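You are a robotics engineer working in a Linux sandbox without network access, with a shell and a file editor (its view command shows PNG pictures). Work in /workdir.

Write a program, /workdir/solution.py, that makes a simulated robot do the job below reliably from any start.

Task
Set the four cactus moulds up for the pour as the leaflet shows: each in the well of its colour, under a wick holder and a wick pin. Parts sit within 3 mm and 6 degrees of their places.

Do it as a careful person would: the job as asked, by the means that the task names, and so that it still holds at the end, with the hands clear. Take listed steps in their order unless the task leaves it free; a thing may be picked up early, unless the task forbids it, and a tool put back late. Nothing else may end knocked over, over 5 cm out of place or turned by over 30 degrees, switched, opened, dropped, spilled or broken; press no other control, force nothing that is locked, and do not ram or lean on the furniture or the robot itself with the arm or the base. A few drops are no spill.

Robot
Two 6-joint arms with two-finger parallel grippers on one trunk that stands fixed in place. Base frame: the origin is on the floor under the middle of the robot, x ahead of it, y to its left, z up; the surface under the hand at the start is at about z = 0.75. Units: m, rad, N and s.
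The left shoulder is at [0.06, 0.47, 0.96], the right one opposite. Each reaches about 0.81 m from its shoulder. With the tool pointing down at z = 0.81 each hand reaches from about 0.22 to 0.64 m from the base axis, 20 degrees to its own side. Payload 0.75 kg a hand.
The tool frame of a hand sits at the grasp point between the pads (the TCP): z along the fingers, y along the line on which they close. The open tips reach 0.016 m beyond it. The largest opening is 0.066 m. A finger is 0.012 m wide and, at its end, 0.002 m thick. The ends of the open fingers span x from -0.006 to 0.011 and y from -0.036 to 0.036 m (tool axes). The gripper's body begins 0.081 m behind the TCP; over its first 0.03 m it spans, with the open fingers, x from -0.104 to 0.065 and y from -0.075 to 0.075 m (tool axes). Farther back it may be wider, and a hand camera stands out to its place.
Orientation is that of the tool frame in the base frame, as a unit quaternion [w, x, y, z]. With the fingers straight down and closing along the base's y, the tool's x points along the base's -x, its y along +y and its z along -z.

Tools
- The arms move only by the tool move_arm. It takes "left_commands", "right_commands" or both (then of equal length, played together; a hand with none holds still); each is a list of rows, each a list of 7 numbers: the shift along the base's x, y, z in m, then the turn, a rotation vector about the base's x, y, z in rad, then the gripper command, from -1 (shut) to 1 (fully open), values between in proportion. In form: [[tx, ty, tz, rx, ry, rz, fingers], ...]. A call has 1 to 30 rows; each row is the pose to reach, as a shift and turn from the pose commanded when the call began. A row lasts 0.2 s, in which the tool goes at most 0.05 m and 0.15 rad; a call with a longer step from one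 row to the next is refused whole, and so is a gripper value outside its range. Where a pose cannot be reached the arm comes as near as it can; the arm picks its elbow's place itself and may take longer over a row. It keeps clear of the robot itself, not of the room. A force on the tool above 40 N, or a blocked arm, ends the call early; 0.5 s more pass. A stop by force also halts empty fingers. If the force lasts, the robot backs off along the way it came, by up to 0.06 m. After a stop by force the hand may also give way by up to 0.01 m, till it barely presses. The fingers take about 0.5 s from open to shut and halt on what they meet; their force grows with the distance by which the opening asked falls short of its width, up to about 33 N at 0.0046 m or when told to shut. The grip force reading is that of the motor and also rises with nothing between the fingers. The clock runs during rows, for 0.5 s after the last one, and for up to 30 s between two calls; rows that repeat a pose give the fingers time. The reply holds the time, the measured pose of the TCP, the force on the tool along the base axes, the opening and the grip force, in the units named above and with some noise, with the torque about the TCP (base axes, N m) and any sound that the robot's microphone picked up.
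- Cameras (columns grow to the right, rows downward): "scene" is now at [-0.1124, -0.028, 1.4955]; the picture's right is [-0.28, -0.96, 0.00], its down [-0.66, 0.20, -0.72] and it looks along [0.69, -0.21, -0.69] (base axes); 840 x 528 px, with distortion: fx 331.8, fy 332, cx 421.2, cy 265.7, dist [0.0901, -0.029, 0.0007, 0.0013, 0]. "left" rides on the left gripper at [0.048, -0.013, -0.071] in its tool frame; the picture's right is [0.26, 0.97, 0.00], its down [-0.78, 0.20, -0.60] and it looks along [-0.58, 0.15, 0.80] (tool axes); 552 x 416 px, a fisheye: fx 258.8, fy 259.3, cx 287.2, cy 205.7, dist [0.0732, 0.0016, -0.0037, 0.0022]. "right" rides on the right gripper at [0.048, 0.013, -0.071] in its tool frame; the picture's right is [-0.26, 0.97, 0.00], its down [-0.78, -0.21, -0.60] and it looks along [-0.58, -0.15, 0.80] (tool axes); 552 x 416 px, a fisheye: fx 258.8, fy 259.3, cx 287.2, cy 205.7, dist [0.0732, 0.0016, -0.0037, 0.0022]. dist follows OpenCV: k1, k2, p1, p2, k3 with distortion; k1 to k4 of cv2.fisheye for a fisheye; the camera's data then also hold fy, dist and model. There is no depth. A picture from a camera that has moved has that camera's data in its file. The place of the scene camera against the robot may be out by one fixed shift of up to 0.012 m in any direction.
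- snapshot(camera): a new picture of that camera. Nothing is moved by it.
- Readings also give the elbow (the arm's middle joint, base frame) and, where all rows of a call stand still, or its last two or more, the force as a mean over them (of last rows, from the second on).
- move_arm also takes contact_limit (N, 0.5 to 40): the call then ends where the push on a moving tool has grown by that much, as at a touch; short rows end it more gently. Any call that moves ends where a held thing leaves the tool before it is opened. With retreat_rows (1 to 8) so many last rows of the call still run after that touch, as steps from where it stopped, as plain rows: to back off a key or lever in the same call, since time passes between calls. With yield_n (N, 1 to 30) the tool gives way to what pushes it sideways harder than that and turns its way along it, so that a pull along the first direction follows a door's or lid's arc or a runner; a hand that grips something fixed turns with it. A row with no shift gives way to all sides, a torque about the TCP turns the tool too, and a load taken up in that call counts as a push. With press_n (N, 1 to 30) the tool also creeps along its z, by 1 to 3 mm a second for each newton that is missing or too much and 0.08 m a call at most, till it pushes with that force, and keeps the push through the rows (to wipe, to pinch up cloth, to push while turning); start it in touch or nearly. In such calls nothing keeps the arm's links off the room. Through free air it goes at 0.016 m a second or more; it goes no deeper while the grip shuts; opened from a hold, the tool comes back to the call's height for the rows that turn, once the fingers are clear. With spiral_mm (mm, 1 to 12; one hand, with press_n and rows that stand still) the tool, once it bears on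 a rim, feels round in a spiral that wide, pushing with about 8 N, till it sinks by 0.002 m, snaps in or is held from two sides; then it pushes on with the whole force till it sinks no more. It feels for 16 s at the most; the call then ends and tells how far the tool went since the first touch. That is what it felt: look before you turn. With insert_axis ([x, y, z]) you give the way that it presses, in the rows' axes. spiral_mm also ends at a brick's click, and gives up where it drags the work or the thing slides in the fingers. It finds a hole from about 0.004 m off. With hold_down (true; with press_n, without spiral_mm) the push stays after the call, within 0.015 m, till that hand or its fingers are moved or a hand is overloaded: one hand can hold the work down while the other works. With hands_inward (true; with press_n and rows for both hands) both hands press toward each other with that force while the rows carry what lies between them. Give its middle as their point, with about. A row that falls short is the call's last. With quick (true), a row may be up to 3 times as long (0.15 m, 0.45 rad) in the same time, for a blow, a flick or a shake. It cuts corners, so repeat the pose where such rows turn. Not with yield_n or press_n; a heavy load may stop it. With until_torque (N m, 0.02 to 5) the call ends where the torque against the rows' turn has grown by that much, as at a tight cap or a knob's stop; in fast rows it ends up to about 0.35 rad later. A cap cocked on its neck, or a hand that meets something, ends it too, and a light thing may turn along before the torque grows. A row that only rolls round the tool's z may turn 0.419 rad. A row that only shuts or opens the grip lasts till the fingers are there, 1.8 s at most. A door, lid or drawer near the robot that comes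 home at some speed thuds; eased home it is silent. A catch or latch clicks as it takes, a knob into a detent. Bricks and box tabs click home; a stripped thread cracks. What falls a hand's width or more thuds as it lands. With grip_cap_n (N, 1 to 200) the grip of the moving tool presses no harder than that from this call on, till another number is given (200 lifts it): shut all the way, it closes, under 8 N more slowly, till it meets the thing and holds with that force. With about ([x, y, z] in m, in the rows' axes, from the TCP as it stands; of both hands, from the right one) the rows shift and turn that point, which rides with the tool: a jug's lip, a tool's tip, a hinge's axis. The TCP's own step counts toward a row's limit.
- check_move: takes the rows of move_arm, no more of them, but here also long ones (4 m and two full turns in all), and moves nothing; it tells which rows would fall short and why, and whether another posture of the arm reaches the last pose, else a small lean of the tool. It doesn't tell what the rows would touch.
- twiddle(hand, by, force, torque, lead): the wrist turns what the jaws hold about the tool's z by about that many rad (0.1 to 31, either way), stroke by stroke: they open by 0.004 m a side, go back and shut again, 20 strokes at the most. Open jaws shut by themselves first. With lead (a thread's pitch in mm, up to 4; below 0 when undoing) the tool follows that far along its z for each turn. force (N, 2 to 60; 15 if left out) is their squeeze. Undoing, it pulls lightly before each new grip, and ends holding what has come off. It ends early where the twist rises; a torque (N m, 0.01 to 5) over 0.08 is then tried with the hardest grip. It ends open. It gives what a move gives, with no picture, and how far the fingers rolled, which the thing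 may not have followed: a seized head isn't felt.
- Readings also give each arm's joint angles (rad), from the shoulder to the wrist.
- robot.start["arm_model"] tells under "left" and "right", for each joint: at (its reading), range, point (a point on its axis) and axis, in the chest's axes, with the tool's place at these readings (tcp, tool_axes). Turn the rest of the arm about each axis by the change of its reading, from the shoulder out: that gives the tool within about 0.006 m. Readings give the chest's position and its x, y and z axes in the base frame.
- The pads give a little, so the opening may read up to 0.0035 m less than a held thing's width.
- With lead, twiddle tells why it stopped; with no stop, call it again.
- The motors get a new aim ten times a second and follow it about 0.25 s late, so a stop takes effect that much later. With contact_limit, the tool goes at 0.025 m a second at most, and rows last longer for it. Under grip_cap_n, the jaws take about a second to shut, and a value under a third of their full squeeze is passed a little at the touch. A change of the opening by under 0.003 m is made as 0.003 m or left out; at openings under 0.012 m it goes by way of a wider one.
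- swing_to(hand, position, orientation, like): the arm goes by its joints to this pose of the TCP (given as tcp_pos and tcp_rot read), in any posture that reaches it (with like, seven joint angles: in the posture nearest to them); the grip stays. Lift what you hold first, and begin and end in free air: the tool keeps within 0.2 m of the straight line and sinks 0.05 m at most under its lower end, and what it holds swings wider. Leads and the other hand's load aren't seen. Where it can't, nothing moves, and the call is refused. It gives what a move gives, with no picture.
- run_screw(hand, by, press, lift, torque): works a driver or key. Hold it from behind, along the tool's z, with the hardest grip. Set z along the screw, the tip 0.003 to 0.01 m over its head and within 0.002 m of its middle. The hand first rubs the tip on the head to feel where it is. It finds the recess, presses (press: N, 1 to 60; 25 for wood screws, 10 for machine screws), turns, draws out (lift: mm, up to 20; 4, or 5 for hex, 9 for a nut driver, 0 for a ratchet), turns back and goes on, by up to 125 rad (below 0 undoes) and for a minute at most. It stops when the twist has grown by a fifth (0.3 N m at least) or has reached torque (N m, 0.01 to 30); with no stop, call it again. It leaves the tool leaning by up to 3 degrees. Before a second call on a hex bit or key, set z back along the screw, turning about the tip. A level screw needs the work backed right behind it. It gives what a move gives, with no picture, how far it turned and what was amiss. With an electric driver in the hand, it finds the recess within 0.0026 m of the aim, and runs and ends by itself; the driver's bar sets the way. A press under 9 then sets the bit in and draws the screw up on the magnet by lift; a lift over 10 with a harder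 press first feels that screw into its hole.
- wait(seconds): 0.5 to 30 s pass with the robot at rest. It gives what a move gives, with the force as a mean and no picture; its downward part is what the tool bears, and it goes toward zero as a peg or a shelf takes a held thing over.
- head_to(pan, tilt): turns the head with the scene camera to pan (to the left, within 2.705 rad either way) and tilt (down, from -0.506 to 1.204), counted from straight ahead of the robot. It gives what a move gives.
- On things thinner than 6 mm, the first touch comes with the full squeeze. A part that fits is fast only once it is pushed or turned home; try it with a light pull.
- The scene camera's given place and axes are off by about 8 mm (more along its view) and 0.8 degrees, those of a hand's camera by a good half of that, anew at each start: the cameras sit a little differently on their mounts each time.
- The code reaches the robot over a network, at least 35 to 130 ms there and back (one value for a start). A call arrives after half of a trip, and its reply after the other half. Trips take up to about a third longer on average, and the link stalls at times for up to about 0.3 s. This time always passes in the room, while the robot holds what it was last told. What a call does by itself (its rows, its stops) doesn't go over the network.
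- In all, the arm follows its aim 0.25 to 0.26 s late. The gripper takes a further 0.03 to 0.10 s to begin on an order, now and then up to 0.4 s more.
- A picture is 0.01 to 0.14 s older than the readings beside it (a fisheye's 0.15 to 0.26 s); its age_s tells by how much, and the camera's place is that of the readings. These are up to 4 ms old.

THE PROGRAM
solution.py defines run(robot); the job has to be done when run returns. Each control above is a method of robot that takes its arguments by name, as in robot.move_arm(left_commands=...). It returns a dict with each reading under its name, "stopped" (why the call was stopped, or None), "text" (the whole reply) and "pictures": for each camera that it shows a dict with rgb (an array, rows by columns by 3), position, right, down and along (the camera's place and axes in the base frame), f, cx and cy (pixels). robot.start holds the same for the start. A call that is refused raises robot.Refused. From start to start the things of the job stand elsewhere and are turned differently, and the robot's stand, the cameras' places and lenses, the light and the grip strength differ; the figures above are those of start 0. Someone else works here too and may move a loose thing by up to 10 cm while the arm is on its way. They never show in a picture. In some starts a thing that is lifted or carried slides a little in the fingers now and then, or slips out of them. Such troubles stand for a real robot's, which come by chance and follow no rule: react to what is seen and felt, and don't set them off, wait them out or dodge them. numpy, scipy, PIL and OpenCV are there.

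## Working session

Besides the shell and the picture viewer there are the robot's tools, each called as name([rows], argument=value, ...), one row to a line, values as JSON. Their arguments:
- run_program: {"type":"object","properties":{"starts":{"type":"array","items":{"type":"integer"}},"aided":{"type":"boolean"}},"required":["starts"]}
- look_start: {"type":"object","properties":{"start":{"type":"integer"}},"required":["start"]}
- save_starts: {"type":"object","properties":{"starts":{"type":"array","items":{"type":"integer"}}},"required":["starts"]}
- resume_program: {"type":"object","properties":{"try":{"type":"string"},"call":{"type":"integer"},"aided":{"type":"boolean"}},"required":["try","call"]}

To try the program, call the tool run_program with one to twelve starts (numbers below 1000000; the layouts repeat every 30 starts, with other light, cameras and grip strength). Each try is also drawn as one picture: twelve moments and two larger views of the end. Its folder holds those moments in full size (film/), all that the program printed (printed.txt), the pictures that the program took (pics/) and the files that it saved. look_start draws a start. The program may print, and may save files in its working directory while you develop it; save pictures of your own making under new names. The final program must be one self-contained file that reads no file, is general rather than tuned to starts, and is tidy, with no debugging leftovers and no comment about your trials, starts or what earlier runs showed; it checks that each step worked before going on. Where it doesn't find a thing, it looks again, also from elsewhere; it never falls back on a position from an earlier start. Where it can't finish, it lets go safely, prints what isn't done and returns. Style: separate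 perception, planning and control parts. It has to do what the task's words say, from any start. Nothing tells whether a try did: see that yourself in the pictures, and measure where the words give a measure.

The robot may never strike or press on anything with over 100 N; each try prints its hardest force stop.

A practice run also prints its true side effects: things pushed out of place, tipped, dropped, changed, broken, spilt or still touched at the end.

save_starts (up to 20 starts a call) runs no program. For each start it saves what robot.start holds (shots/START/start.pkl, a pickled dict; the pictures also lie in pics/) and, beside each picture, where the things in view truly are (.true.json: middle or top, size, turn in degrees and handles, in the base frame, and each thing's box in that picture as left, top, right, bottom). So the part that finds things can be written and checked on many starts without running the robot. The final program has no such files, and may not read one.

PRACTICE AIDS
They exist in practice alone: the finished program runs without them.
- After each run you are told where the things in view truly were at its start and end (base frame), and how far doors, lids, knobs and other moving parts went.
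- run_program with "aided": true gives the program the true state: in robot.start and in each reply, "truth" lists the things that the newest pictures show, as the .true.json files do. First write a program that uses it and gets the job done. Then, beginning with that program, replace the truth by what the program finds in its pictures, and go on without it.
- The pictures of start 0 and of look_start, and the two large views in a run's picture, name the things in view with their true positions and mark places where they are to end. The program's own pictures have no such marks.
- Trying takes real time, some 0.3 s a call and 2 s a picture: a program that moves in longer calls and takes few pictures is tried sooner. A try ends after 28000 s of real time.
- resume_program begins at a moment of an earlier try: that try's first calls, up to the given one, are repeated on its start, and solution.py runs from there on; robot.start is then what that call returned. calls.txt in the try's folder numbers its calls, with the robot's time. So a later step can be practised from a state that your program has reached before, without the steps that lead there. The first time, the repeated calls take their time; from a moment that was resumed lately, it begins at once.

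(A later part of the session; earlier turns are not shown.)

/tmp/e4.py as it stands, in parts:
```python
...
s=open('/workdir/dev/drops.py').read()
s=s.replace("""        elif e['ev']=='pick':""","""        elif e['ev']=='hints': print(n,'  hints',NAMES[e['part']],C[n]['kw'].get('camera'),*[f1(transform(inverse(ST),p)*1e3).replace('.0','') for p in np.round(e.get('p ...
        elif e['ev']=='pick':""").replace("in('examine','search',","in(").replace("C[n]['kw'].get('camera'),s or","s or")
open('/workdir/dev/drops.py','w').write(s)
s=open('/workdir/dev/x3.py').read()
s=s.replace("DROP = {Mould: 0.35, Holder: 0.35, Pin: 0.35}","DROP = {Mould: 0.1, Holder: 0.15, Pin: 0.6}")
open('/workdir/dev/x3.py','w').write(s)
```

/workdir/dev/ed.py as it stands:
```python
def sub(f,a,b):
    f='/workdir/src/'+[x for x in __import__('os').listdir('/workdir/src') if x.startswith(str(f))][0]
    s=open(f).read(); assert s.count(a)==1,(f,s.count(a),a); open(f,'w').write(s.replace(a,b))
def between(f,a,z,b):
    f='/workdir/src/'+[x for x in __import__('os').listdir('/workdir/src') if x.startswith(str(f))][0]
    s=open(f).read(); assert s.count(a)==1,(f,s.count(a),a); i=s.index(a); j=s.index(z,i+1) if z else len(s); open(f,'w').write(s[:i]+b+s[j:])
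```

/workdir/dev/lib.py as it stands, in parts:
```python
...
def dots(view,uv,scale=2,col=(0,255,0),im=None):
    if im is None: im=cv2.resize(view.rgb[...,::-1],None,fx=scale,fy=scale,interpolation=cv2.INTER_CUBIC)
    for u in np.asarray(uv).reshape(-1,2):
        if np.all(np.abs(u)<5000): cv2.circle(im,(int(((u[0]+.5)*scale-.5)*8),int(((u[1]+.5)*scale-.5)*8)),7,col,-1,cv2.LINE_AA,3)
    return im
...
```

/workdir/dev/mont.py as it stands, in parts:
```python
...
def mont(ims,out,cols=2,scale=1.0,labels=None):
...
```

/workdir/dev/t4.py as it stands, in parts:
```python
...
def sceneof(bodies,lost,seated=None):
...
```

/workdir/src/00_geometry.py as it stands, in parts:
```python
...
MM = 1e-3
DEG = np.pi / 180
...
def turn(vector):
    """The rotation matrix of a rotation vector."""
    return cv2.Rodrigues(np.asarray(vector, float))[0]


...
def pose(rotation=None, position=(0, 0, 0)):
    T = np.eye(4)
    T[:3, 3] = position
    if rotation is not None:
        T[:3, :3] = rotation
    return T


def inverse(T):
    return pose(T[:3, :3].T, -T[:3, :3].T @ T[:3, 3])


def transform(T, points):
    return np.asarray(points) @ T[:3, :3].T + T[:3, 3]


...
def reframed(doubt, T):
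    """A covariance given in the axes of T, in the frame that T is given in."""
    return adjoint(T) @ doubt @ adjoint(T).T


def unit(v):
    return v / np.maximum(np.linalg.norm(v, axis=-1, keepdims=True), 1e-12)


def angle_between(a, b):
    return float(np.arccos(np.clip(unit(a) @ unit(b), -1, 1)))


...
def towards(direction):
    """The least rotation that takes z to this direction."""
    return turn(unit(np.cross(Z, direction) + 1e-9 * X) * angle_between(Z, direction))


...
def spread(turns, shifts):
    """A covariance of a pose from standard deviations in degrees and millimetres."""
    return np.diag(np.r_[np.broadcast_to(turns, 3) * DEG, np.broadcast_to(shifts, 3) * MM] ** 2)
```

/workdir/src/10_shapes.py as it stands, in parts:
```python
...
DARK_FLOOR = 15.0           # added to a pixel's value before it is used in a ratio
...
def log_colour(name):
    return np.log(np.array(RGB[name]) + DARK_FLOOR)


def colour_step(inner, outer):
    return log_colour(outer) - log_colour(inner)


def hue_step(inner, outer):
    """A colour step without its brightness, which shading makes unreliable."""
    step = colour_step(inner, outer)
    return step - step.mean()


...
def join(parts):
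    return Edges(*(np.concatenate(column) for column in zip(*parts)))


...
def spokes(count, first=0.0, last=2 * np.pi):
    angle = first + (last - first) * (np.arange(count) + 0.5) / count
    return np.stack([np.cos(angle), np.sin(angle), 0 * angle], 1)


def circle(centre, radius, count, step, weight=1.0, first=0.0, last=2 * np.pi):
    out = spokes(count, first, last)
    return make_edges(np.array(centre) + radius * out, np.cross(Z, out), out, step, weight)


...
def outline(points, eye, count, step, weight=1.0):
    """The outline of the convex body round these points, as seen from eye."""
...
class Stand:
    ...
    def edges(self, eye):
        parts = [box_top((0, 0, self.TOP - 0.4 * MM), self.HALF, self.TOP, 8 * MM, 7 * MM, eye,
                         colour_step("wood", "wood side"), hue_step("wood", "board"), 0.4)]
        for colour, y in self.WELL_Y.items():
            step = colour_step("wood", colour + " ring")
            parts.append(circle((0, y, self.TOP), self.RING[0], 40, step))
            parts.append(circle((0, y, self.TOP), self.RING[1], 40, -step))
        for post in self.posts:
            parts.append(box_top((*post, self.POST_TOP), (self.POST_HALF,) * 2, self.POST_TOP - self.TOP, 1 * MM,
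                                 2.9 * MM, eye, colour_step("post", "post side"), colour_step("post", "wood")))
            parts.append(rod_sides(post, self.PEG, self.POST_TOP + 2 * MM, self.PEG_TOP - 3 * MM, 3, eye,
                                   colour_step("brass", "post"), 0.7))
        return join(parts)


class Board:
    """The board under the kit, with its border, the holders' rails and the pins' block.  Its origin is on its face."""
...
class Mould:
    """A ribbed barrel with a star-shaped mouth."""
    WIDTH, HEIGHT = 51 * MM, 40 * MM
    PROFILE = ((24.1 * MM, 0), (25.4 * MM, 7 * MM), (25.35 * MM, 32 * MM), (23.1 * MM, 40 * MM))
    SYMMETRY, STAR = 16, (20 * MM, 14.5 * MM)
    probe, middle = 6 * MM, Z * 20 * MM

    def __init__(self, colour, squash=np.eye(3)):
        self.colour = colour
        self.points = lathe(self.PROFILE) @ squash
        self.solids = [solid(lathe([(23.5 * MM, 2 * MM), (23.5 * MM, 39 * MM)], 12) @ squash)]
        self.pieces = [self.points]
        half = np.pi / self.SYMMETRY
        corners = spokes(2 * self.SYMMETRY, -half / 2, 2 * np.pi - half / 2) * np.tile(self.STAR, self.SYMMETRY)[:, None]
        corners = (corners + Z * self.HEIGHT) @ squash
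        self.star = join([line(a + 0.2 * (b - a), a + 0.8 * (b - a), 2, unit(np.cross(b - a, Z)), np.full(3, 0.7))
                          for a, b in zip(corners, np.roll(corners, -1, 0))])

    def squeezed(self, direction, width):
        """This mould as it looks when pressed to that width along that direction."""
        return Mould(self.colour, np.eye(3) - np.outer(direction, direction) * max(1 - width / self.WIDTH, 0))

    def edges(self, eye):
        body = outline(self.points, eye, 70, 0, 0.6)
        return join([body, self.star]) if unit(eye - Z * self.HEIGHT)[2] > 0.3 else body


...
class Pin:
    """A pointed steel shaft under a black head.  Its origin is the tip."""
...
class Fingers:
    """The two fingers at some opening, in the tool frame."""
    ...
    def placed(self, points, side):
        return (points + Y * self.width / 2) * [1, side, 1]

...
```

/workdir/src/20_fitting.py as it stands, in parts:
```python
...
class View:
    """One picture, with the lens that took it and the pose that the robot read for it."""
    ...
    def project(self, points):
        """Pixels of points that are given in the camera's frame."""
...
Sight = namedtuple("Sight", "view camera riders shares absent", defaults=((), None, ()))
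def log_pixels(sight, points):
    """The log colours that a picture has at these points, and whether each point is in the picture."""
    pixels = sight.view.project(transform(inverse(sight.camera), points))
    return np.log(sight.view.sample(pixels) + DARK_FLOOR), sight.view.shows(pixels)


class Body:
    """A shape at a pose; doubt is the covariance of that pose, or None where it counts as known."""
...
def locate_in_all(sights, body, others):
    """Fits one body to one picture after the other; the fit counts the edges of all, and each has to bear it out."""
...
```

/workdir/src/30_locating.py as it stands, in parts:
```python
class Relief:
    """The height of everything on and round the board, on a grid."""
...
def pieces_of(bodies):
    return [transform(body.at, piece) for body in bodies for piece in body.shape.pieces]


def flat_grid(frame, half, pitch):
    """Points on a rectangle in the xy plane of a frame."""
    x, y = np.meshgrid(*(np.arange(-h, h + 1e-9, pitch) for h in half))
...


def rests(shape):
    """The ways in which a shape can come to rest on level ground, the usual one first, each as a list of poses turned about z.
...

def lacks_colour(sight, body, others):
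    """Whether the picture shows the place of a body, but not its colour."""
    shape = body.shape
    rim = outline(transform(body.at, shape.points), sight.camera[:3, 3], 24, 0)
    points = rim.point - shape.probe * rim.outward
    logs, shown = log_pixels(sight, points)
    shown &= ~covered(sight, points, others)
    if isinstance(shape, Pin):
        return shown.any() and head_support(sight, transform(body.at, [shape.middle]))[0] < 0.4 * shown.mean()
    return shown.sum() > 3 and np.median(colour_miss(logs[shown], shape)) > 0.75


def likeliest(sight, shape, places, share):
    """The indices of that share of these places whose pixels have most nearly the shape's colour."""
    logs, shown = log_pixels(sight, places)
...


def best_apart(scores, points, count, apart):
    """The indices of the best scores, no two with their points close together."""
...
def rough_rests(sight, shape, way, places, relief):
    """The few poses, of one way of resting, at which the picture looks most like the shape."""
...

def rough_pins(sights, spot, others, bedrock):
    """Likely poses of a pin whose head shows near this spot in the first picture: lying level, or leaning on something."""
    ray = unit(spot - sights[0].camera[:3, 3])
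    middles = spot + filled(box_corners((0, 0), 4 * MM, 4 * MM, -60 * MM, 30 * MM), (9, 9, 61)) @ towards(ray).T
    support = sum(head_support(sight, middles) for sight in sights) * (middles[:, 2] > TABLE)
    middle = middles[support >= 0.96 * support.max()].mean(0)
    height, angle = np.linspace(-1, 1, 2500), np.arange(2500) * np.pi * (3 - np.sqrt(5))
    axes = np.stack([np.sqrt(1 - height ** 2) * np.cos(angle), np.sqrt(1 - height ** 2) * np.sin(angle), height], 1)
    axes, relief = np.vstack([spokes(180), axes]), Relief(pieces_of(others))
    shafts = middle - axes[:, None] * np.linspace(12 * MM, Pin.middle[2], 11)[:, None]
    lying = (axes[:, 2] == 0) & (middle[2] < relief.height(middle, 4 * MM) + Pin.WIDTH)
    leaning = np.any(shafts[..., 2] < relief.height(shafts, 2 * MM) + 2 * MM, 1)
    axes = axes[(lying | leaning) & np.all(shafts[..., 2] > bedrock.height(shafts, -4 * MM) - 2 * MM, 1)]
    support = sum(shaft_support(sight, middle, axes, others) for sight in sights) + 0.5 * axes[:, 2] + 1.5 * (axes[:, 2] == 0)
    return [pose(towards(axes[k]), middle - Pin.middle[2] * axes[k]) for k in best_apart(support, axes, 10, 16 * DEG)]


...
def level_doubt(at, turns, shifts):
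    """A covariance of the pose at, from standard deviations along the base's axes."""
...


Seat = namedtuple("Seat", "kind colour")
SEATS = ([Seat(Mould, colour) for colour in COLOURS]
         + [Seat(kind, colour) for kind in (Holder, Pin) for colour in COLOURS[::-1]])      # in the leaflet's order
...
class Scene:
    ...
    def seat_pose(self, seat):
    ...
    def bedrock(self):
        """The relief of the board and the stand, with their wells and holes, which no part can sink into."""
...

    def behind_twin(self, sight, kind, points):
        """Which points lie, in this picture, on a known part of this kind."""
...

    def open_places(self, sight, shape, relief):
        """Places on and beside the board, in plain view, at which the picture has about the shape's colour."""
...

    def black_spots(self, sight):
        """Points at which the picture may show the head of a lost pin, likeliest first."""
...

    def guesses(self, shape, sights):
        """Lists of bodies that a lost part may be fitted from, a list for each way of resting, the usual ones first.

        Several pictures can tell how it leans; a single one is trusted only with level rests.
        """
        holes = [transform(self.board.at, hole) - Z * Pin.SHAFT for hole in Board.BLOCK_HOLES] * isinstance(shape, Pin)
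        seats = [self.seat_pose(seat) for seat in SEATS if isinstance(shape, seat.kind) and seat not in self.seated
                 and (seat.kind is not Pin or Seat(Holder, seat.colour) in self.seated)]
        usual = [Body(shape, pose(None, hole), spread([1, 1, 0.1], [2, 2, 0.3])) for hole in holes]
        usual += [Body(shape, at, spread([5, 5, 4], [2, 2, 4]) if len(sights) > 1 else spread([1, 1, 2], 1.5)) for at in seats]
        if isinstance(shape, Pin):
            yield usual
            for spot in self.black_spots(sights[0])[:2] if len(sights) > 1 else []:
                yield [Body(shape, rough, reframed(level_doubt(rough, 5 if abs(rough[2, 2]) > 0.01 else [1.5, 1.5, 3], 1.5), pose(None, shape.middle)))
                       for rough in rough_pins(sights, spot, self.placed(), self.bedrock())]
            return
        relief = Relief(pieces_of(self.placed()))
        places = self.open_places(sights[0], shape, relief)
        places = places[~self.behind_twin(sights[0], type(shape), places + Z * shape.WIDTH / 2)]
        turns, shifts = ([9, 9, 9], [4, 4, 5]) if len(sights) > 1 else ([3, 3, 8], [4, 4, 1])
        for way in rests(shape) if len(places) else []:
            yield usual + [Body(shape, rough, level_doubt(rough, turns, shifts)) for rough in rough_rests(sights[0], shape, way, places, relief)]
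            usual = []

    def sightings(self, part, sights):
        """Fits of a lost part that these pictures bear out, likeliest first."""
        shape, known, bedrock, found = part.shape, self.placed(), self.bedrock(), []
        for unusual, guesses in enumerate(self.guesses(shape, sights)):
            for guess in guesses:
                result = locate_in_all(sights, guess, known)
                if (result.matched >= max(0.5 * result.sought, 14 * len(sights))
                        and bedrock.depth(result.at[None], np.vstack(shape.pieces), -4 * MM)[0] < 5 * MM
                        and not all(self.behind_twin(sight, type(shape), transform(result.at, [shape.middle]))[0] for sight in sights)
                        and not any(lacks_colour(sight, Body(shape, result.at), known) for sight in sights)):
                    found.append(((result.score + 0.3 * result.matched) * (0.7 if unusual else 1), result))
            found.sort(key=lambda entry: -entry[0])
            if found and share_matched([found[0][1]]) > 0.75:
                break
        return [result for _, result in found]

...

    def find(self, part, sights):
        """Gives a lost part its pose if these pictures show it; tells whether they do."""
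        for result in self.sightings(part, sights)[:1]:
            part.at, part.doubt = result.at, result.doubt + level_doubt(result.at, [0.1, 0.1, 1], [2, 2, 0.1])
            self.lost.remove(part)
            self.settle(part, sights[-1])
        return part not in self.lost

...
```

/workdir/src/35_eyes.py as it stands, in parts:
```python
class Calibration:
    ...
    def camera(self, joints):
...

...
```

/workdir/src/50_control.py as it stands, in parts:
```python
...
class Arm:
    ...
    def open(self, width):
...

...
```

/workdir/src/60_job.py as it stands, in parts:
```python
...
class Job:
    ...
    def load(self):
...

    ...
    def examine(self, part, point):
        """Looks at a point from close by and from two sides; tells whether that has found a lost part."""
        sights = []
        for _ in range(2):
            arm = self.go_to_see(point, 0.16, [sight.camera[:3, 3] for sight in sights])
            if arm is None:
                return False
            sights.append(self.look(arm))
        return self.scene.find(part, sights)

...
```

View /workdir/v/a.png

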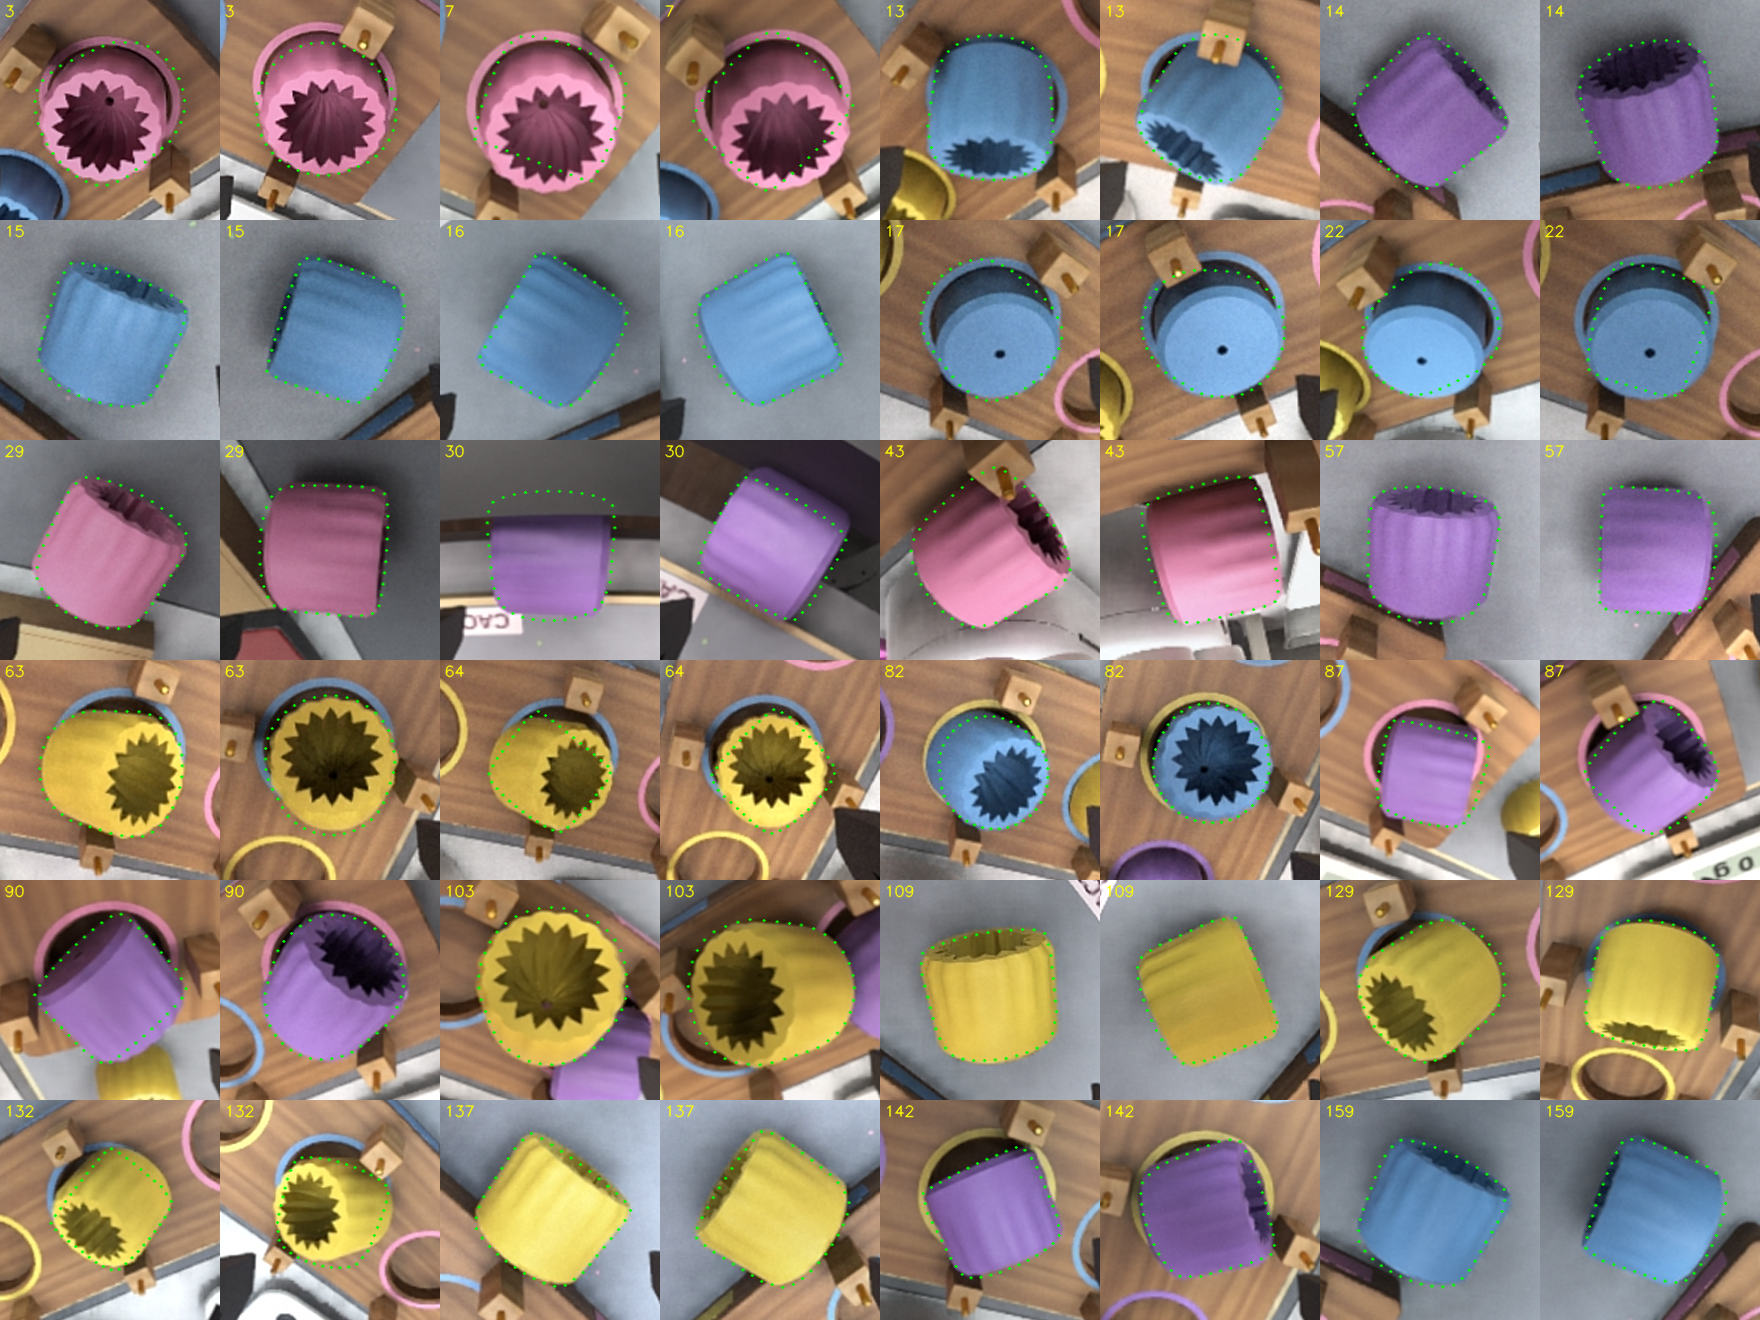

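```bash
cd /workdir; export OMP_NUM_THREADS=1; cat > dev/p1.py <<'E'
def hue_of(logs):
    return logs - logs.mean(-1, keepdims=True)


def tint_near(sight, shape, spot):
    """The hue that the shape's colour has in this picture, from the pixels most like it round this spot."""
    points = flat_grid(pose(towards(spot - sight.camera[:3, 3]), spot), (32 * MM, 32 * MM), 2 * MM)
    return np.median(hue_of(log_pixels(sight, points[likeliest(sight, shape, points, 0.25)])[0]), 0)

P=dict(tau=.4,face=.5,step=0,off=.3,n=2400,probe=1.5)
def barrel_support(sight, shape, tint, middles, axes, probe):
    """How well (up to 1) the picture shows a mould's outline for each middle and axis: its tint inside, another outside."""
    out = spokes(24) @ towards(middles.mean(0) - sight.camera[:3, 3]).T
    along = (axes @ out.T)[..., None]
    radius, height = (np.array(shape.PROFILE) - [0, shape.middle[2]]).T
    ring = np.argmax(np.sqrt(1 - along ** 2) * radius + along * height, 2)
    rim = middles[:, None] + radius[ring, None] * unit(out - along * axes[:, None]) + height[ring, None] * axes[:, None]
    logs, shown = log_pixels(sight, rim + np.array([-1, 1])[:, None, None, None] * probe * out)
    d = np.linalg.norm(hue_of(logs) - tint, axis=-1)
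    if P['step']:
        return np.mean(np.clip((d[1]-d[0])/P['step'],-1,1)*np.clip(2-d[0]/(P['tau']*np.linalg.norm(tint)+.02),0,1)*shown.all(0),1)
    inner, outer = np.clip(1.5 - d / (P['tau'] * np.linalg.norm(tint) + 0.02), 0, 1)
    return np.mean((inner - outer) * shown.all(0), 1)


def mouth_support(sight, shape, middles, axes):
    """How well (-1 to 1) the end of a mould that faces the camera looks its part: the mouth is dark inside its rim, the base isn't."""
    to_eye = sight.camera[:3, 3] - middles
    side = np.sign(np.sum(axes * to_eye, 1))[:, None]
    ends = middles + side * axes * shape.HEIGHT / 2
    facing = np.sum(side * axes * unit(sight.camera[:3, 3] - ends), 1)
    first = unit(np.cross(axes, to_eye))
    ring = spokes(10)[:, :2] @ np.stack([first, np.cross(axes, first)], 1)
    inside, rim = log_pixels(sight, ends[:, None] + np.array([12, 21.5])[:, None, None, None] * MM * ring)[0].mean(3)
    dark = np.clip((rim - inside) / 0.4, 0, 1).mean(1)
    return np.clip(facing / 0.3, 0, 1) * np.where(side[:, 0] > 0, dark - P['off'], -dark)


def rough_moulds(sights, shape, spot):
    rng, tints = np.random.default_rng(0), [tint_near(sight, shape, spot) for sight in sights]
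    middles, axes = spot[None], np.zeros((1, 3))
    for shift, tilt, keep in ((12 * MM, 1, 30), (4 * MM, 0.3, 20), (2 * MM, 0.12, 12), (1 * MM, 0.06, 4)):
        middles, axes = (np.repeat(v, P['n'] // len(v), 0) for v in (middles, axes))
        middles, axes = middles + shift * rng.standard_normal(middles.shape), unit(axes + tilt * rng.standard_normal(axes.shape))
        a = np.mean([barrel_support(sight, shape, tint, middles, axes, P['probe'] * MM + 0.6 * shift) for sight, tint in zip(sights, tints)], 0)
        b = np.mean([mouth_support(sight, shape, middles, axes) for sight in sights], 0)
        best = best_apart(a + P['face'] * b, axes, keep, 0.25)
        middles, axes = middles[best], axes[best]
    return middles, axes, a[best], b[best]
E
cat > dev/t14.py <<'E'
exec(open('/workdir/dev/t4.py').read().split('\nif __name__')[0])
exec(open('/workdir/dev/p1.py').read())
O=pickle.load(open('/tmp/mould_set.pkl','rb'))
def sights_of(o): return [Sight(View(l['pic']),l['camera'],[Body(Fingers(l['width']),inverse(l['mount']))]) for l in o['looks']]
if __name__=='__main__':
  P0=dict(P); V=[eval('dict(%s)'%a) for a in sys.argv[1:]]; R=[[] for v in V]; F=[[] for v in V]
  for i,o in enumerate(O):
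    near=np.linalg.norm(o['point']-o['true'])<.05; sights=sights_of(o)
    for v,r,f in zip(V,R,F):
        P.update(P0); P.update(v); m,a,s,b=rough_moulds(sights,SH[o['part']],o['point'])
        if near: r.append((i,np.linalg.norm(m[0]-o['true'])*1e3,np.arccos(a[0][2])/DEG-o['tilt'],s[0],b[0]))
        else: f.append(s[0])
  for v,r,f in zip(V,R,F):
    r=np.array(r); bad=r[(r[:,1]>5)|(abs(r[:,2])>12)]
    print(v,'med e %.1f t %.1f'%(np.median(r[:,1]),np.median(abs(r[:,2]))),'true s',np.percentile(r[:,3],[0,3,10,50]),'false s',np.percentile(f,[50,80,100]),'bad',len(bad),' '.join('#%d:%d,%d'%tuple(x[:3]) for x in bad))
E
python3 dev/t14.py face=0 face=.5 face=1 & python3 dev/t14.py step=.15 step=.25 step=.15,tau=.6 step=.15,probe=1; wait
```

```text
{'face': 0} med e 2.1 t 6.6 true s [0.57 0.65 0.7  0.91] false s [0.44 0.59 0.75] bad 51 #0:3,177 #3:3,13 #6:1,176 #7:3,112 #10:1,171 #11:2,171 #17:3,-153 #18:22,-134 #22:2,-68 #23:3,-153 #24:5,-158 #30:9,6 #53:2,174 #63:1,98 #64:2,101 #66:3,103 #68:1,99 #77:5,5 #80:4,176 #84:10,129 #85:1,141 #86:2,139 #87:4,69 #88:3,26 #90:2,-18 #98:1,26 #99:5,8 #100:1,24 #101:0,28 #104:1,81 #107:3,81 #108:0,177 #127:2,170 #132:6,26 #133:0,13 #134:3,177 #138:2,-13 #142:1,36 #146:1,37 #149:3,34 #151:0,34 #152:0,37 #153:4,173 #154:4,175 #155:4,172 #156:5,172 #157:4,171 #162:1,177 #163:2,177 #165:1,178 #166:2,169
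{'face': 0.5} med e 1.9 t 3.1 true s [0.41 0.57 0.68 0.87] false s [0.39 0.49 0.62] bad 18 #7:7,23 #17:2,-91 #18:10,-88 #22:1,-79 #23:2,-88 #24:2,-88 #30:5,7 #64:8,9 #84:5,1 #85:5,-1 #87:6,1 #89:1,27 #98:1,20 #99:1,17 #100:11,-17 #101:8,-14 #107:6,3 #132:8,-6
{'face': 1} med e 1.7 t 3.1 true s [0.33 0.49 0.61 0.87] false s [0.22 0.41 0.64] bad 21 #7:7,23 #17:2,-91 #18:15,-90 #22:3,-93 #23:2,-92 #24:6,-87 #43:2,36 #64:11,11 #65:5,6 #66:5,4 #77:5,1 #82:1,-15 #84:5,1 #85:5,-1 #87:10,11 #89:7,13 #98:5,10 #99:8,-16 #101:8,-16 #105:5,-2 #142:5,0
{'step': 0.15} med e 2.0 t 3.4 true s [0.61 0.69 0.76 0.99] false s [0.44 0.61 0.85] bad 17 #7:6,20 #17:6,-87 #18:15,-89 #22:2,-105 #23:2,-93 #24:7,-87 #64:6,-3 #85:5,-1 #87:7,0 #89:1,24 #90:2,-13 #98:1,29 #99:1,18 #101:9,4 #107:5,7 #132:9,-3 #161:5,8
{'step': 0.25} med e 1.7 t 3.3 true s [0.55 0.63 0.71 0.94] false s [0.35 0.53 0.75] bad 18 #3:4,12 #7:7,20 #17:4,-84 #18:10,-96 #22:2,-86 #23:2,-85 #24:4,-85 #30:5,8 #40:10,-4 #64:8,-25 #85:6,-2 #87:7,0 #89:0,25 #98:0,23 #99:2,26 #101:23,-25 #107:6,-2 #132:7,10
{'step': 0.15, 'tau': 0.6} med e 2.2 t 3.4 true s [0.7  0.76 0.82 0.99] false s [0.46 0.69 0.9 ] bad 20 #3:5,11 #7:7,22 #17:1,-92 #18:10,-92 #22:3,-101 #23:5,-87 #24:4,-89 #30:6,7 #53:5,7 #64:8,-1 #77:5,5 #84:6,-1 #85:7,2 #87:6,-6 #89:1,29 #98:1,28 #99:0,-14 #107:6,-7 #142:5,0 #161:6,11
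{'step': 0.15, 'probe': 1} med e 1.7 t 2.8 true s [0.53 0.64 0.73 0.96] false s [0.4  0.58 0.81] bad 18 #3:5,6 #17:1,-85 #18:11,-92 #22:1,-87 #23:1,-90 #24:3,-86 #30:6,8 #64:10,-3 #80:5,1 #85:5,-1 #87:5,0 #89:1,28 #90:2,-12 #98:1,25 #99:19,-22 #100:11,-17 #101:18,-24 #132:6,11
```

```bash
cd /workdir; export OMP_NUM_THREADS=1; cat > dev/t15.py <<'E'
exec(open('/workdir/dev/t14.py').read().split('\nif __name__')[0])
ims=[];lab=[]
for i in map(int,sys.argv[1:]):
    o=O[i]; sh=SH[o['part']]; sights=sights_of(o)
    m,a,s,b=rough_moulds(sights,sh,o['point'])
    for S in sights:
        tint=tint_near(S,sh,o['point']); print(i,tint,hue_of(log_colour(sh.colour)))
        at=pose(towards(a[0]),m[0]-a[0]*.02); T=inverse(S.camera)@at
        e=outline(sh.points,inverse(T)[:3,3],40,0); im=dots(S.view,S.view.project(transform(T,e.point)),1.5)
        c=np.clip((S.view.project(transform(T,sh.middle))*1.5).astype(int),110,np.array(im.shape[1::-1])-110)
        like=np.clip(1.5-np.linalg.norm(hue_of(np.log(S.view.image+DARK_FLOOR))-tint,axis=-1)/(.4*np.linalg.norm(tint)+.02),0,1)
        like=cv2.cvtColor(cv2.resize((like*255).astype(np.uint8),None,fx=1.5,fy=1.5),cv2.COLOR_GRAY2BGR)
        for x in(im,like): ims.append(x[c[1]-110:c[1]+110,c[0]-110:c[0]+110]); lab.append(i)
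mont(ims,'/workdir/v/a.png',8,1,lab)
E
python3 dev/t15.py 64 132 87 100 101 85 107 125
```

```text
64 [ 0.37  0.21 -0.57] [ 0.47  0.31 -0.78]
64 [ 0.34  0.2  -0.53] [ 0.47  0.31 -0.78]
132 [ 0.32  0.22 -0.54] [ 0.47  0.31 -0.78]
132 [ 0.32  0.22 -0.53] [ 0.47  0.31 -0.78]
87 [ 0.04 -0.23  0.19] [ 0.06 -0.31  0.25]
87 [ 0.03 -0.22  0.19] [ 0.06 -0.31  0.25]
100 [ 0.03 -0.22  0.2 ] [ 0.06 -0.31  0.25]
100 [ 0.03 -0.22  0.19] [ 0.06 -0.31  0.25]
101 [ 0.04 -0.22  0.19] [ 0.06 -0.31  0.25]
101 [ 0.03 -0.21  0.18] [ 0.06 -0.31  0.25]
85 [-0.28  0.02  0.26] [-0.35  0.05  0.3 ]
85 [-0.26  0.01  0.24] [-0.35  0.05  0.3 ]
107 [ 0.35  0.21 -0.56] [ 0.47  0.31 -0.78]
107 [ 0.35  0.21 -0.56] [ 0.47  0.31 -0.78]
125 [ 0.42  0.24 -0.65] [ 0.47  0.31 -0.78]
125 [ 0.37  0.19 -0.57] [ 0.47  0.31 -0.78]
```

View /workdir/v/a.png

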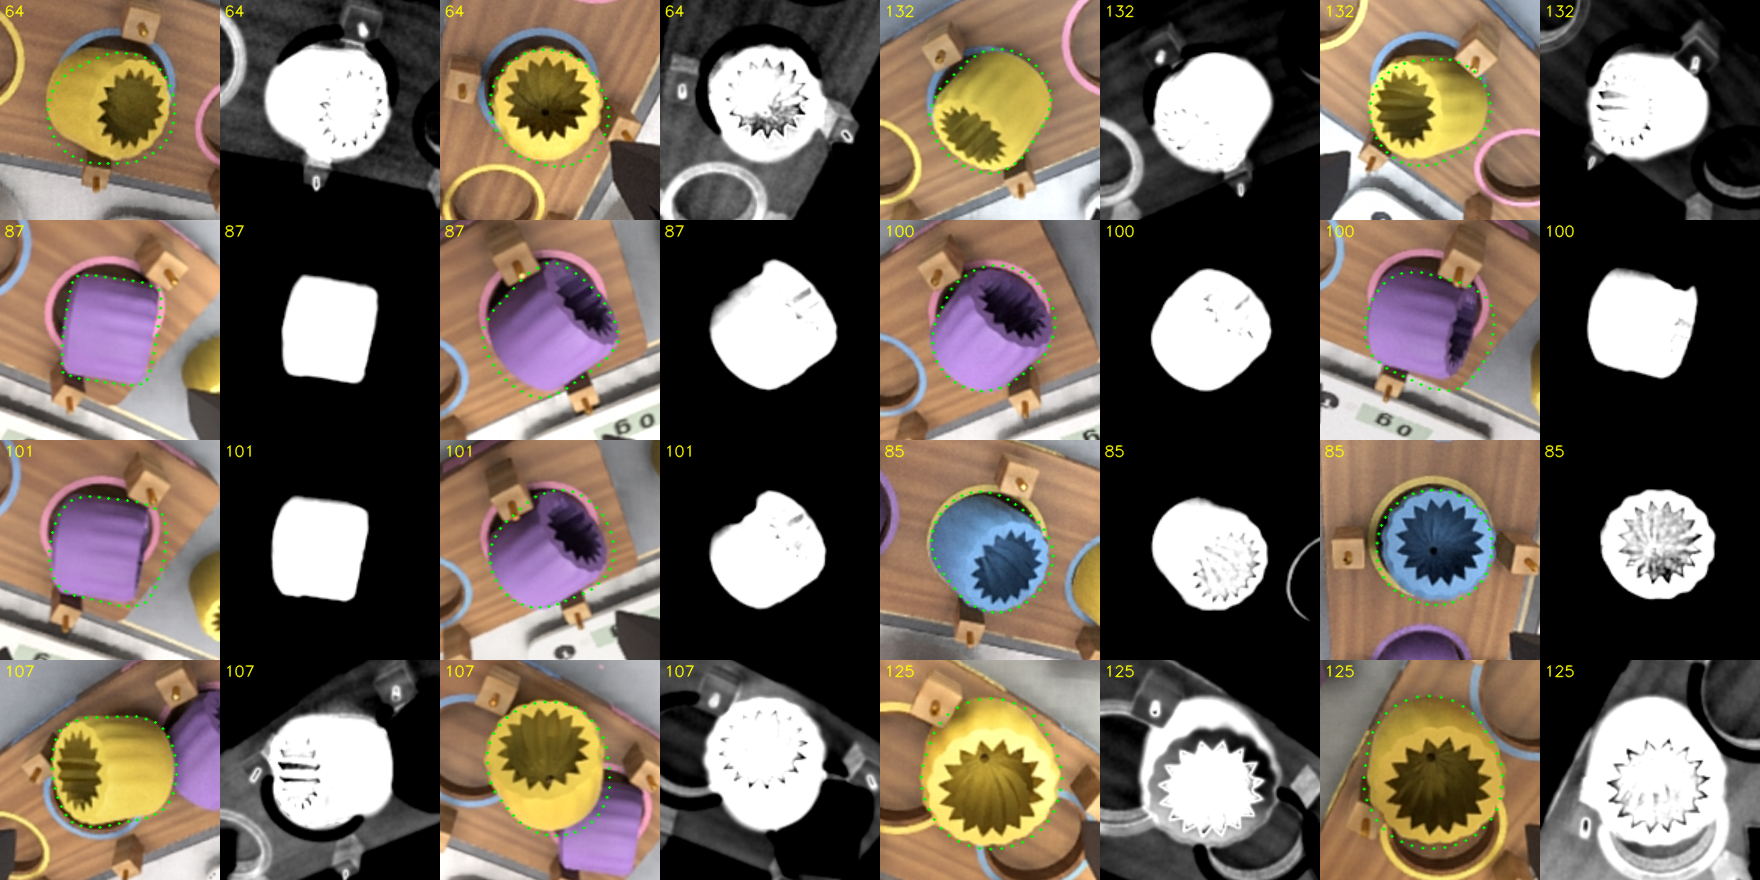

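```bash
cd /workdir; export OMP_NUM_THREADS=1; python3 - <<'E'
s=open('dev/p1.py').read()
s=s.replace("(32 * MM, 32 * MM), 2 * MM)","(48 * MM, 48 * MM), 3 * MM)").replace("points, 0.25)","points, 0.12)")
s=s.replace("((12 * MM, 1, 30), (4 * MM, 0.3, 20), (2 * MM, 0.12, 12), (1 * MM, 0.06, 4))","P['rounds']")
s=s.replace("P=dict(","R1=((18 * MM, 1, 10), (7 * MM, 1, 30), (3.5 * MM, 0.3, 20), (2 * MM, 0.12, 12), (1 * MM, 0.06, 4))\nR2=((18 * MM, 1, 10), (9 * MM, 1, 10),(5*MM,1,30), (3 * MM, 0.3, 20), (2 * MM, 0.12, 12), (1 * MM, 0.06, 4))\nP=dict(rounds=R1,")
open('dev/p1.py','w').write(s)
E
sed -i "s/print(v,'med/print(list(v),'med/" dev/t14.py
python3 dev/t14.py face=.5 rounds=R2 rounds=R2,face=.3 & python3 dev/t14.py step=.2,probe=1 step=.2,probe=1,rounds=R2 probe=1,rounds=R2; wait
```

```text
['step', 'probe'] med e 1.4 t 2.6 true s [0.59 0.67 0.75 0.95] false s [0.56 0.79 0.92] bad 8 #17:1,-89 #18:1,-96 #22:1,-86 #23:1,-91 #24:2,-88 #30:5,7 #89:0,26 #98:1,27
['step', 'probe', 'rounds'] med e 1.5 t 2.6 true s [0.59 0.66 0.75 0.94] false s [0.56 0.79 0.93] bad 12 #3:5,4 #7:6,21 #17:1,-91 #18:1,-91 #22:1,-86 #23:3,-90 #24:1,-61 #30:7,8 #89:0,26 #90:1,-12 #98:0,22 #160:3,20
['probe', 'rounds'] med e 1.5 t 2.4 true s [0.5  0.61 0.66 0.83] false s [0.5  0.64 0.9 ] bad 8 #7:5,23 #17:1,-91 #18:3,-93 #22:1,-87 #23:1,-89 #24:2,-91 #89:2,20 #98:1,23
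['face'] med e 1.7 t 2.8 true s [0.57 0.67 0.71 0.91] false s [0.52 0.72 0.92] bad 10 #7:7,21 #17:5,-86 #18:1,-95 #22:1,-86 #23:2,-92 #24:4,-91 #76:5,4 #89:3,21 #98:1,22 #127:5,3
['rounds'] med e 1.9 t 2.4 true s [0.58 0.64 0.71 0.92] false s [0.54 0.7  0.96] bad 12 #3:6,-6 #7:6,20 #17:1,-92 #18:8,-91 #22:1,-82 #23:5,-87 #24:4,-88 #30:7,8 #53:5,8 #87:6,3 #89:1,23 #98:1,22
['rounds', 'face'] med e 1.5 t 2.7 true s [0.56 0.67 0.72 0.92] false s [0.57 0.74 0.97] bad 10 #3:5,12 #7:7,21 #17:1,-116 #18:5,-96 #22:1,-86 #23:2,-91 #24:2,-116 #30:9,8 #89:1,26 #98:1,22
```

```bash
cd /workdir; export OMP_NUM_THREADS=1; cp -r src /tmp/src_029; cat dev/ed.py; python3 - <<'E'
exec(open('dev/ed.py').read())
sub('10','''    """A ribbed barrel with a star-shaped mouth."""''','''    """A ribbed barrel with a star-shaped mouth, and a hole for the wick in its base."""''')
sub('10','''    SYMMETRY, STAR = 16, (20 * MM, 14.5 * MM)
''','''    SYMMETRY, STAR, HOLE = 16, (20 * MM, 14.5 * MM), 2.1 * MM
''')
sub('10','''                          for a, b in zip(corners, np.roll(corners, -1, 0))])
''','''                          for a, b in zip(corners, np.roll(corners, -1, 0))])
        self.hole = circle((0, 0, 0), self.HOLE, 12, np.full(3, 0.7))
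''')
sub('10','''        body = outline(self.points, eye, 70, 0, 0.6)
        return join([body, self.star]) if unit(eye - Z * self.HEIGHT)[2] > 0.3 else body
''','''        ends = (self.star, eye - Z * self.HEIGHT), (self.hole, -eye)
        return join([outline(self.points, eye, 70, 0, 0.6)] + [edges for edges, way in ends if unit(way)[2] > 0.3])
''')
sub('10','''def hue_step(inner, outer):
    """A colour step without its brightness, which shading makes unreliable."""
    step = colour_step(inner, outer)
    return step - step.mean()
''','''def hue(logs):
    """Log colours without their brightness, which shading makes unreliable."""
    return logs - logs.mean(-1, keepdims=True)
''')
sub('10','''hue_step("wood", "board")''','''hue(colour_step("wood", "board"))''')
sub('30','''def lacks_colour(sight, body, others):''','''def barrel_support(sight, tint, middles, axes, probe):
    """How well (-1 to 1) the picture shows a mould's outline for each middle and axis: this hue inside it, another outside."""
    out = spokes(24) @ towards(middles.mean(0) - sight.camera[:3, 3]).T
    along = (axes @ out.T)[..., None]
    radius, height = (np.array(Mould.PROFILE) - [0, Mould.middle[2]]).T
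    ring = np.argmax(np.sqrt(1 - along ** 2) * radius + along * height, 2)
    rim = middles[:, None] + radius[ring, None] * unit(out - along * axes[:, None]) + height[ring, None] * axes[:, None]
    logs, shown = log_pixels(sight, rim + np.array([-probe, probe])[:, None, None, None] * out)
    inner, outer = np.linalg.norm(hue(logs) - tint, axis=3)
    alike = np.clip(2 - inner / (0.4 * np.linalg.norm(tint) + 0.02), 0, 1)
    return np.mean(np.clip((outer - inner) / 0.2, -1, 1) * alike * shown.all(0), 1)


def end_support(sight, middles, axes):
    """How well (-1 to 1) the end of a mould that faces the camera looks its part: the mouth is dark inside its rim, the base isn't."""
    eye = sight.camera[:3, 3]
    mouth = np.sum(axes * (eye - middles), 1) > 0
    axes = np.where(mouth[:, None], axes, -axes)
    ends, across = middles + axes * Mould.HEIGHT / 2, unit(np.cross(axes, eye - middles))
    ring = spokes(10)[:, :2] @ np.stack([across, np.cross(axes, across)], 1)
    inside, rim = log_pixels(sight, ends[:, None] + np.array([12, 21.5])[:, None, None, None] * MM * ring)[0].mean(3)
    dark = np.clip((rim - inside) / 0.4, 0, 1).mean(1)
    return np.clip(np.sum(axes * unit(eye - ends), 1) / 0.3, 0, 1) * np.where(mouth, dark - 0.3, -dark)


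def lacks_colour(sight, body, others):''')
sub('30','''def rough_pins(sights, spot, others, bedrock):''','''def rough_moulds(sights, shape, spot):
    """Likely poses of a mould near this spot, whichever way it lies, by a random search that narrows round by round."""
    def tint(sight):
        points = flat_grid(pose(towards(spot - sight.camera[:3, 3]), spot), (48 * MM, 48 * MM), 3 * MM)
        return np.median(hue(log_pixels(sight, points[likeliest(sight, shape, points, 0.12)])[0]), 0)

    rng, tints = np.random.default_rng(0), [tint(sight) for sight in sights]
    middles, axes = spot[None], np.zeros((1, 3))
    for shift, tilt, keep in ((18 * MM, 1, 10), (7 * MM, 1, 30), (3.5 * MM, 0.3, 20), (2 * MM, 0.12, 12), (1 * MM, 0.06, 4)):
        middles, axes = (np.repeat(kept, 2400 // len(kept), 0) for kept in (middles, axes))
        middles, axes = rng.normal(middles, shift), unit(rng.normal(axes, tilt))
        support = np.mean([barrel_support(sight, tint, middles, axes, 1 * MM + 0.6 * shift) + 0.5 * end_support(sight, middles, axes)
                           for sight, tint in zip(sights, tints)], 0)
        best = best_apart(support, axes, keep, 0.25)
        middles, axes, support = middles[best], axes[best], support[best]
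    likely = support > max(0.55, support[0] - 0.2)
    return [pose(towards(axis), middle - shape.middle[2] * axis) for middle, axis in zip(middles[likely], axes[likely])]


def rough_pins(sights, spot, others, bedrock):''')
between('30','''    def guesses(self, shape, sights):''','''    def sightings(self''','''    def guesses(self, shape, sights, spot):
        """Lists of bodies that a lost part may be fitted from, a list for each way of resting, the usual ones first.

        Close looks at a spot can tell how it leans; a single picture (no spot) is trusted only with level rests.
        """
        def guess(at, doubt):
            return Body(shape, at, reframed(doubt, pose(None, shape.middle)))

        close = spot is not None
        holes = [transform(self.board.at, hole) - Z * Pin.SHAFT for hole in Board.BLOCK_HOLES] * isinstance(shape, Pin)
        seats = [self.seat_pose(seat) for seat in SEATS if isinstance(shape, seat.kind) and seat not in self.seated
                 and (seat.kind is not Pin or Seat(Holder, seat.colour) in self.seated)]
        usual = [Body(shape, pose(None, hole), spread([1, 1, 0.1], [2, 2, 0.3])) for hole in holes]
        usual += [Body(shape, at, spread([5, 5, 4], [2, 2, 4]) if close else spread([1, 1, 2], 1.5)) for at in seats]
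        if isinstance(shape, Pin):
            yield usual
            for head in self.black_spots(sights[0])[:2] if close else []:
                yield [guess(at, level_doubt(at, 5 if abs(at[2, 2]) > 0.01 else [1.5, 1.5, 3], 1.5))
                       for at in rough_pins(sights, head, self.placed(), self.bedrock())]
        elif isinstance(shape, Mould) and close:
            upturned = [at @ pose(turn(Y * np.pi), Z * shape.HEIGHT) for at in seats if np.linalg.norm(at[:3, 3] - spot) < 60 * MM]
            yield ([guess(at, spread([5, 5, 7], 2)) for at in upturned + rough_moulds(sights, shape, spot)]
                   + [body for body in usual if np.linalg.norm(body.at[:3, 3] - spot) < 60 * MM])
        else:
            relief = Relief(pieces_of(self.placed()))
            places = self.open_places(sights[0], shape, relief)
            places = places[~self.behind_twin(sights[0], type(shape), places + Z * shape.WIDTH / 2)]
            turns, shifts = ([9, 9, 9], [4, 4, 5]) if close else ([3, 3, 8], [4, 4, 1])
            for way in rests(shape) if len(places) else []:
                yield usual + [Body(shape, at, level_doubt(at, turns, shifts)) for at in rough_rests(sights[0], shape, way, places, relief)]
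                usual = []

''')
sub('30','def sightings(self, part, sights):','def sightings(self, part, sights, spot=None):')
sub('30','self.guesses(shape, sights))','self.guesses(shape, sights, spot))')
sub('30','def find(self, part, sights):','def find(self, part, sights, spot=None):')
sub('30','self.sightings(part, sights)[:1]','self.sightings(part, sights, spot)[:1]')
sub('60','self.scene.find(part, sights)','self.scene.find(part, sights, point)')
E
cat > dev/t16.py <<'E'
exec(open('/workdir/dev/t4.py').read().split('\nif __name__')[0])
O=pickle.load(open('/tmp/mould_set.pkl','rb'))
def sights_of(o): return [Sight(View(l['pic']),l['camera'],[Body(Fingers(l['width']),inverse(l['mount']))]) for l in o['looks']]
def setup(o):
    st=o['state']; sc,B=sceneof(st['bodies'],st['lost'],st['seated']); return sc,B[o['part']],sights_of(o)
if __name__=='__main__':
  half=int(sys.argv[1]); R=[]; t=time.time(); res={}
  for i,o in enumerate(O):
    if half<2 and i%2!=half: continue
    sc,part,sights=setup(o); near=np.linalg.norm(o['point']-o['true'])<.05
    F=sc.sightings(part,sights,o['point'])
    if not F:
        if near: print('#%d none t%d'%(i,o['tilt']),end='| ')
        continue
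    f=F[0]; m=transform(f.at,Mould.middle); e=np.linalg.norm(m-o['true'])*1e3; tl=angle_between(f.at[:3,2],Z)/DEG; res[i]=f.at
    face=max(abs(f.at[:3,2]@unit(s.camera[:3,3]-m)) for s in sights); es=np.mean([end_support(s,m[None],f.at[None,:3,2])[0] for s in sights])
    R.append((e,abs(tl-o['tilt']),f.matched/f.sought,es))
    if e>2.5 or abs(tl-o['tilt'])>4 or es<-.1: print('#%d e%.0f t%d/%d m%d/%d f%.2f es%.2f'%(i,e,tl,o['tilt'],f.matched,f.sought,face,es),end='| ')
  R=np.array(R); print('\n',len(R),np.percentile(R,[5,50,90],axis=0).T.ravel(),'%.0fs'%(time.time()-t)); pickle.dump(res,open('/tmp/res%d.pkl'%half,'wb'))
E
python3 dev/t16.py 0 > /tmp/a0 & python3 dev/t16.py 1 >/tmp/a1; wait; cat /tmp/a0 /tmp/a1
```

```text
def sub(f,a,b):
    f='/workdir/src/'+[x for x in __import__('os').listdir('/workdir/src') if x.startswith(str(f))][0]
    s=open(f).read(); assert s.count(a)==1,(f,s.count(a),a); open(f,'w').write(s.replace(a,b))
def between(f,a,z,b):
    f='/workdir/src/'+[x for x in __import__('os').listdir('/workdir/src') if x.startswith(str(f))][0]
    s=open(f).read(); assert s.count(a)==1,(f,s.count(a),a); i=s.index(a); j=s.index(z,i+1) if z else len(s); open(f,'w').write(s[:i]+b+s[j:])
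#18 none t180| #48 e1 t89/90 m115/123 f0.22 es-0.15| #58 e0 t90/90 m119/140 f0.28 es-0.28| #60 e0 t90/90 m124/140 f0.27 es-0.28| #62 e0 t90/90 m122/140 f0.28 es-0.27| #76 e3 t1/0 m237/268 f0.92 es0.69| #78 e4 t1/0 m238/268 f0.92 es0.69| #80 e3 t1/0 m241/268 f0.92 es0.69| #98 e1 t100/75 m107/167 f0.51 es0.05| #126 e1 t88/90 m120/140 f0.31 es-0.23| #138 e1 t88/90 m122/140 f0.25 es-0.30| #142 e0 t108/70 m118/135 f0.29 es-0.25| #146 e0 t108/70 m112/134 f0.31 es-0.30| 
 65 [ 0.24  0.85  1.74  0.13  0.76  1.6   0.71  0.89  0.94 -0.28  0.68  0.7 ] 42s
#15 e1 t87/90 m108/140 f0.29 es-0.27| #47 e1 t89/90 m109/122 f0.25 es-0.21| #77 e4 t1/0 m237/268 f0.92 es0.69| #81 e4 t1/0 m237/268 f0.92 es0.69| #109 e0 t88/90 m125/140 f0.34 es-0.27| #137 e1 t88/90 m124/140 f0.25 es-0.29| #139 e1 t88/90 m119/140 f0.22 es-0.13| 
 63 [ 0.41  0.89  1.59  0.1   0.81  1.7   0.74  0.89  0.94 -0.2   0.69  0.7 ] 43s
```

```bash
cd /workdir; export OMP_NUM_THREADS=1; python3 - <<'E'
exec(open('dev/ed.py').read())
sub('30','''                result = locate_in_all(sights, guess, known)
''','''                result = locate_in_all(sights, guess, known)
                middle, merit = transform(result.at, [shape.middle]), result.score + 0.3 * result.matched
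                if isinstance(shape, Mould):
                    merit += 30 * sum(end_support(sight, middle, result.at[None, :3, 2])[0] for sight in sights)
''')
sub('30','transform(result.at, [shape.middle]))[0] for sight in sights)','middle)[0] for sight in sights)')
sub('30','found.append(((result.score + 0.3 * result.matched) * (0.7 if unusual else 1), result))','found.append((merit * (0.7 if unusual else 1), result))')
E
python3 dev/t16.py 0 > /tmp/a0 & python3 dev/t16.py 1 >/tmp/a1; wait; cat /tmp/a0 /tmp/a1
```

```text
#18 none t180| #76 e3 t1/0 m237/268 f0.92 es0.69| #78 e4 t1/0 m238/268 f0.92 es0.69| #80 e3 t1/0 m241/268 f0.92 es0.69| #98 e4 t94/75 m89/165 f0.59 es0.21| 
 65 [0.36 0.92 1.83 0.11 0.79 1.51 0.71 0.88 0.94 0.   0.68 0.7 ] 43s
#77 e4 t1/0 m237/268 f0.92 es0.69| #81 e4 t1/0 m237/268 f0.92 es0.69| 
 63 [ 0.41  0.89  1.62  0.1   0.81  1.63  0.72  0.88  0.94 -0.02  0.69  0.7 ] 45s
```

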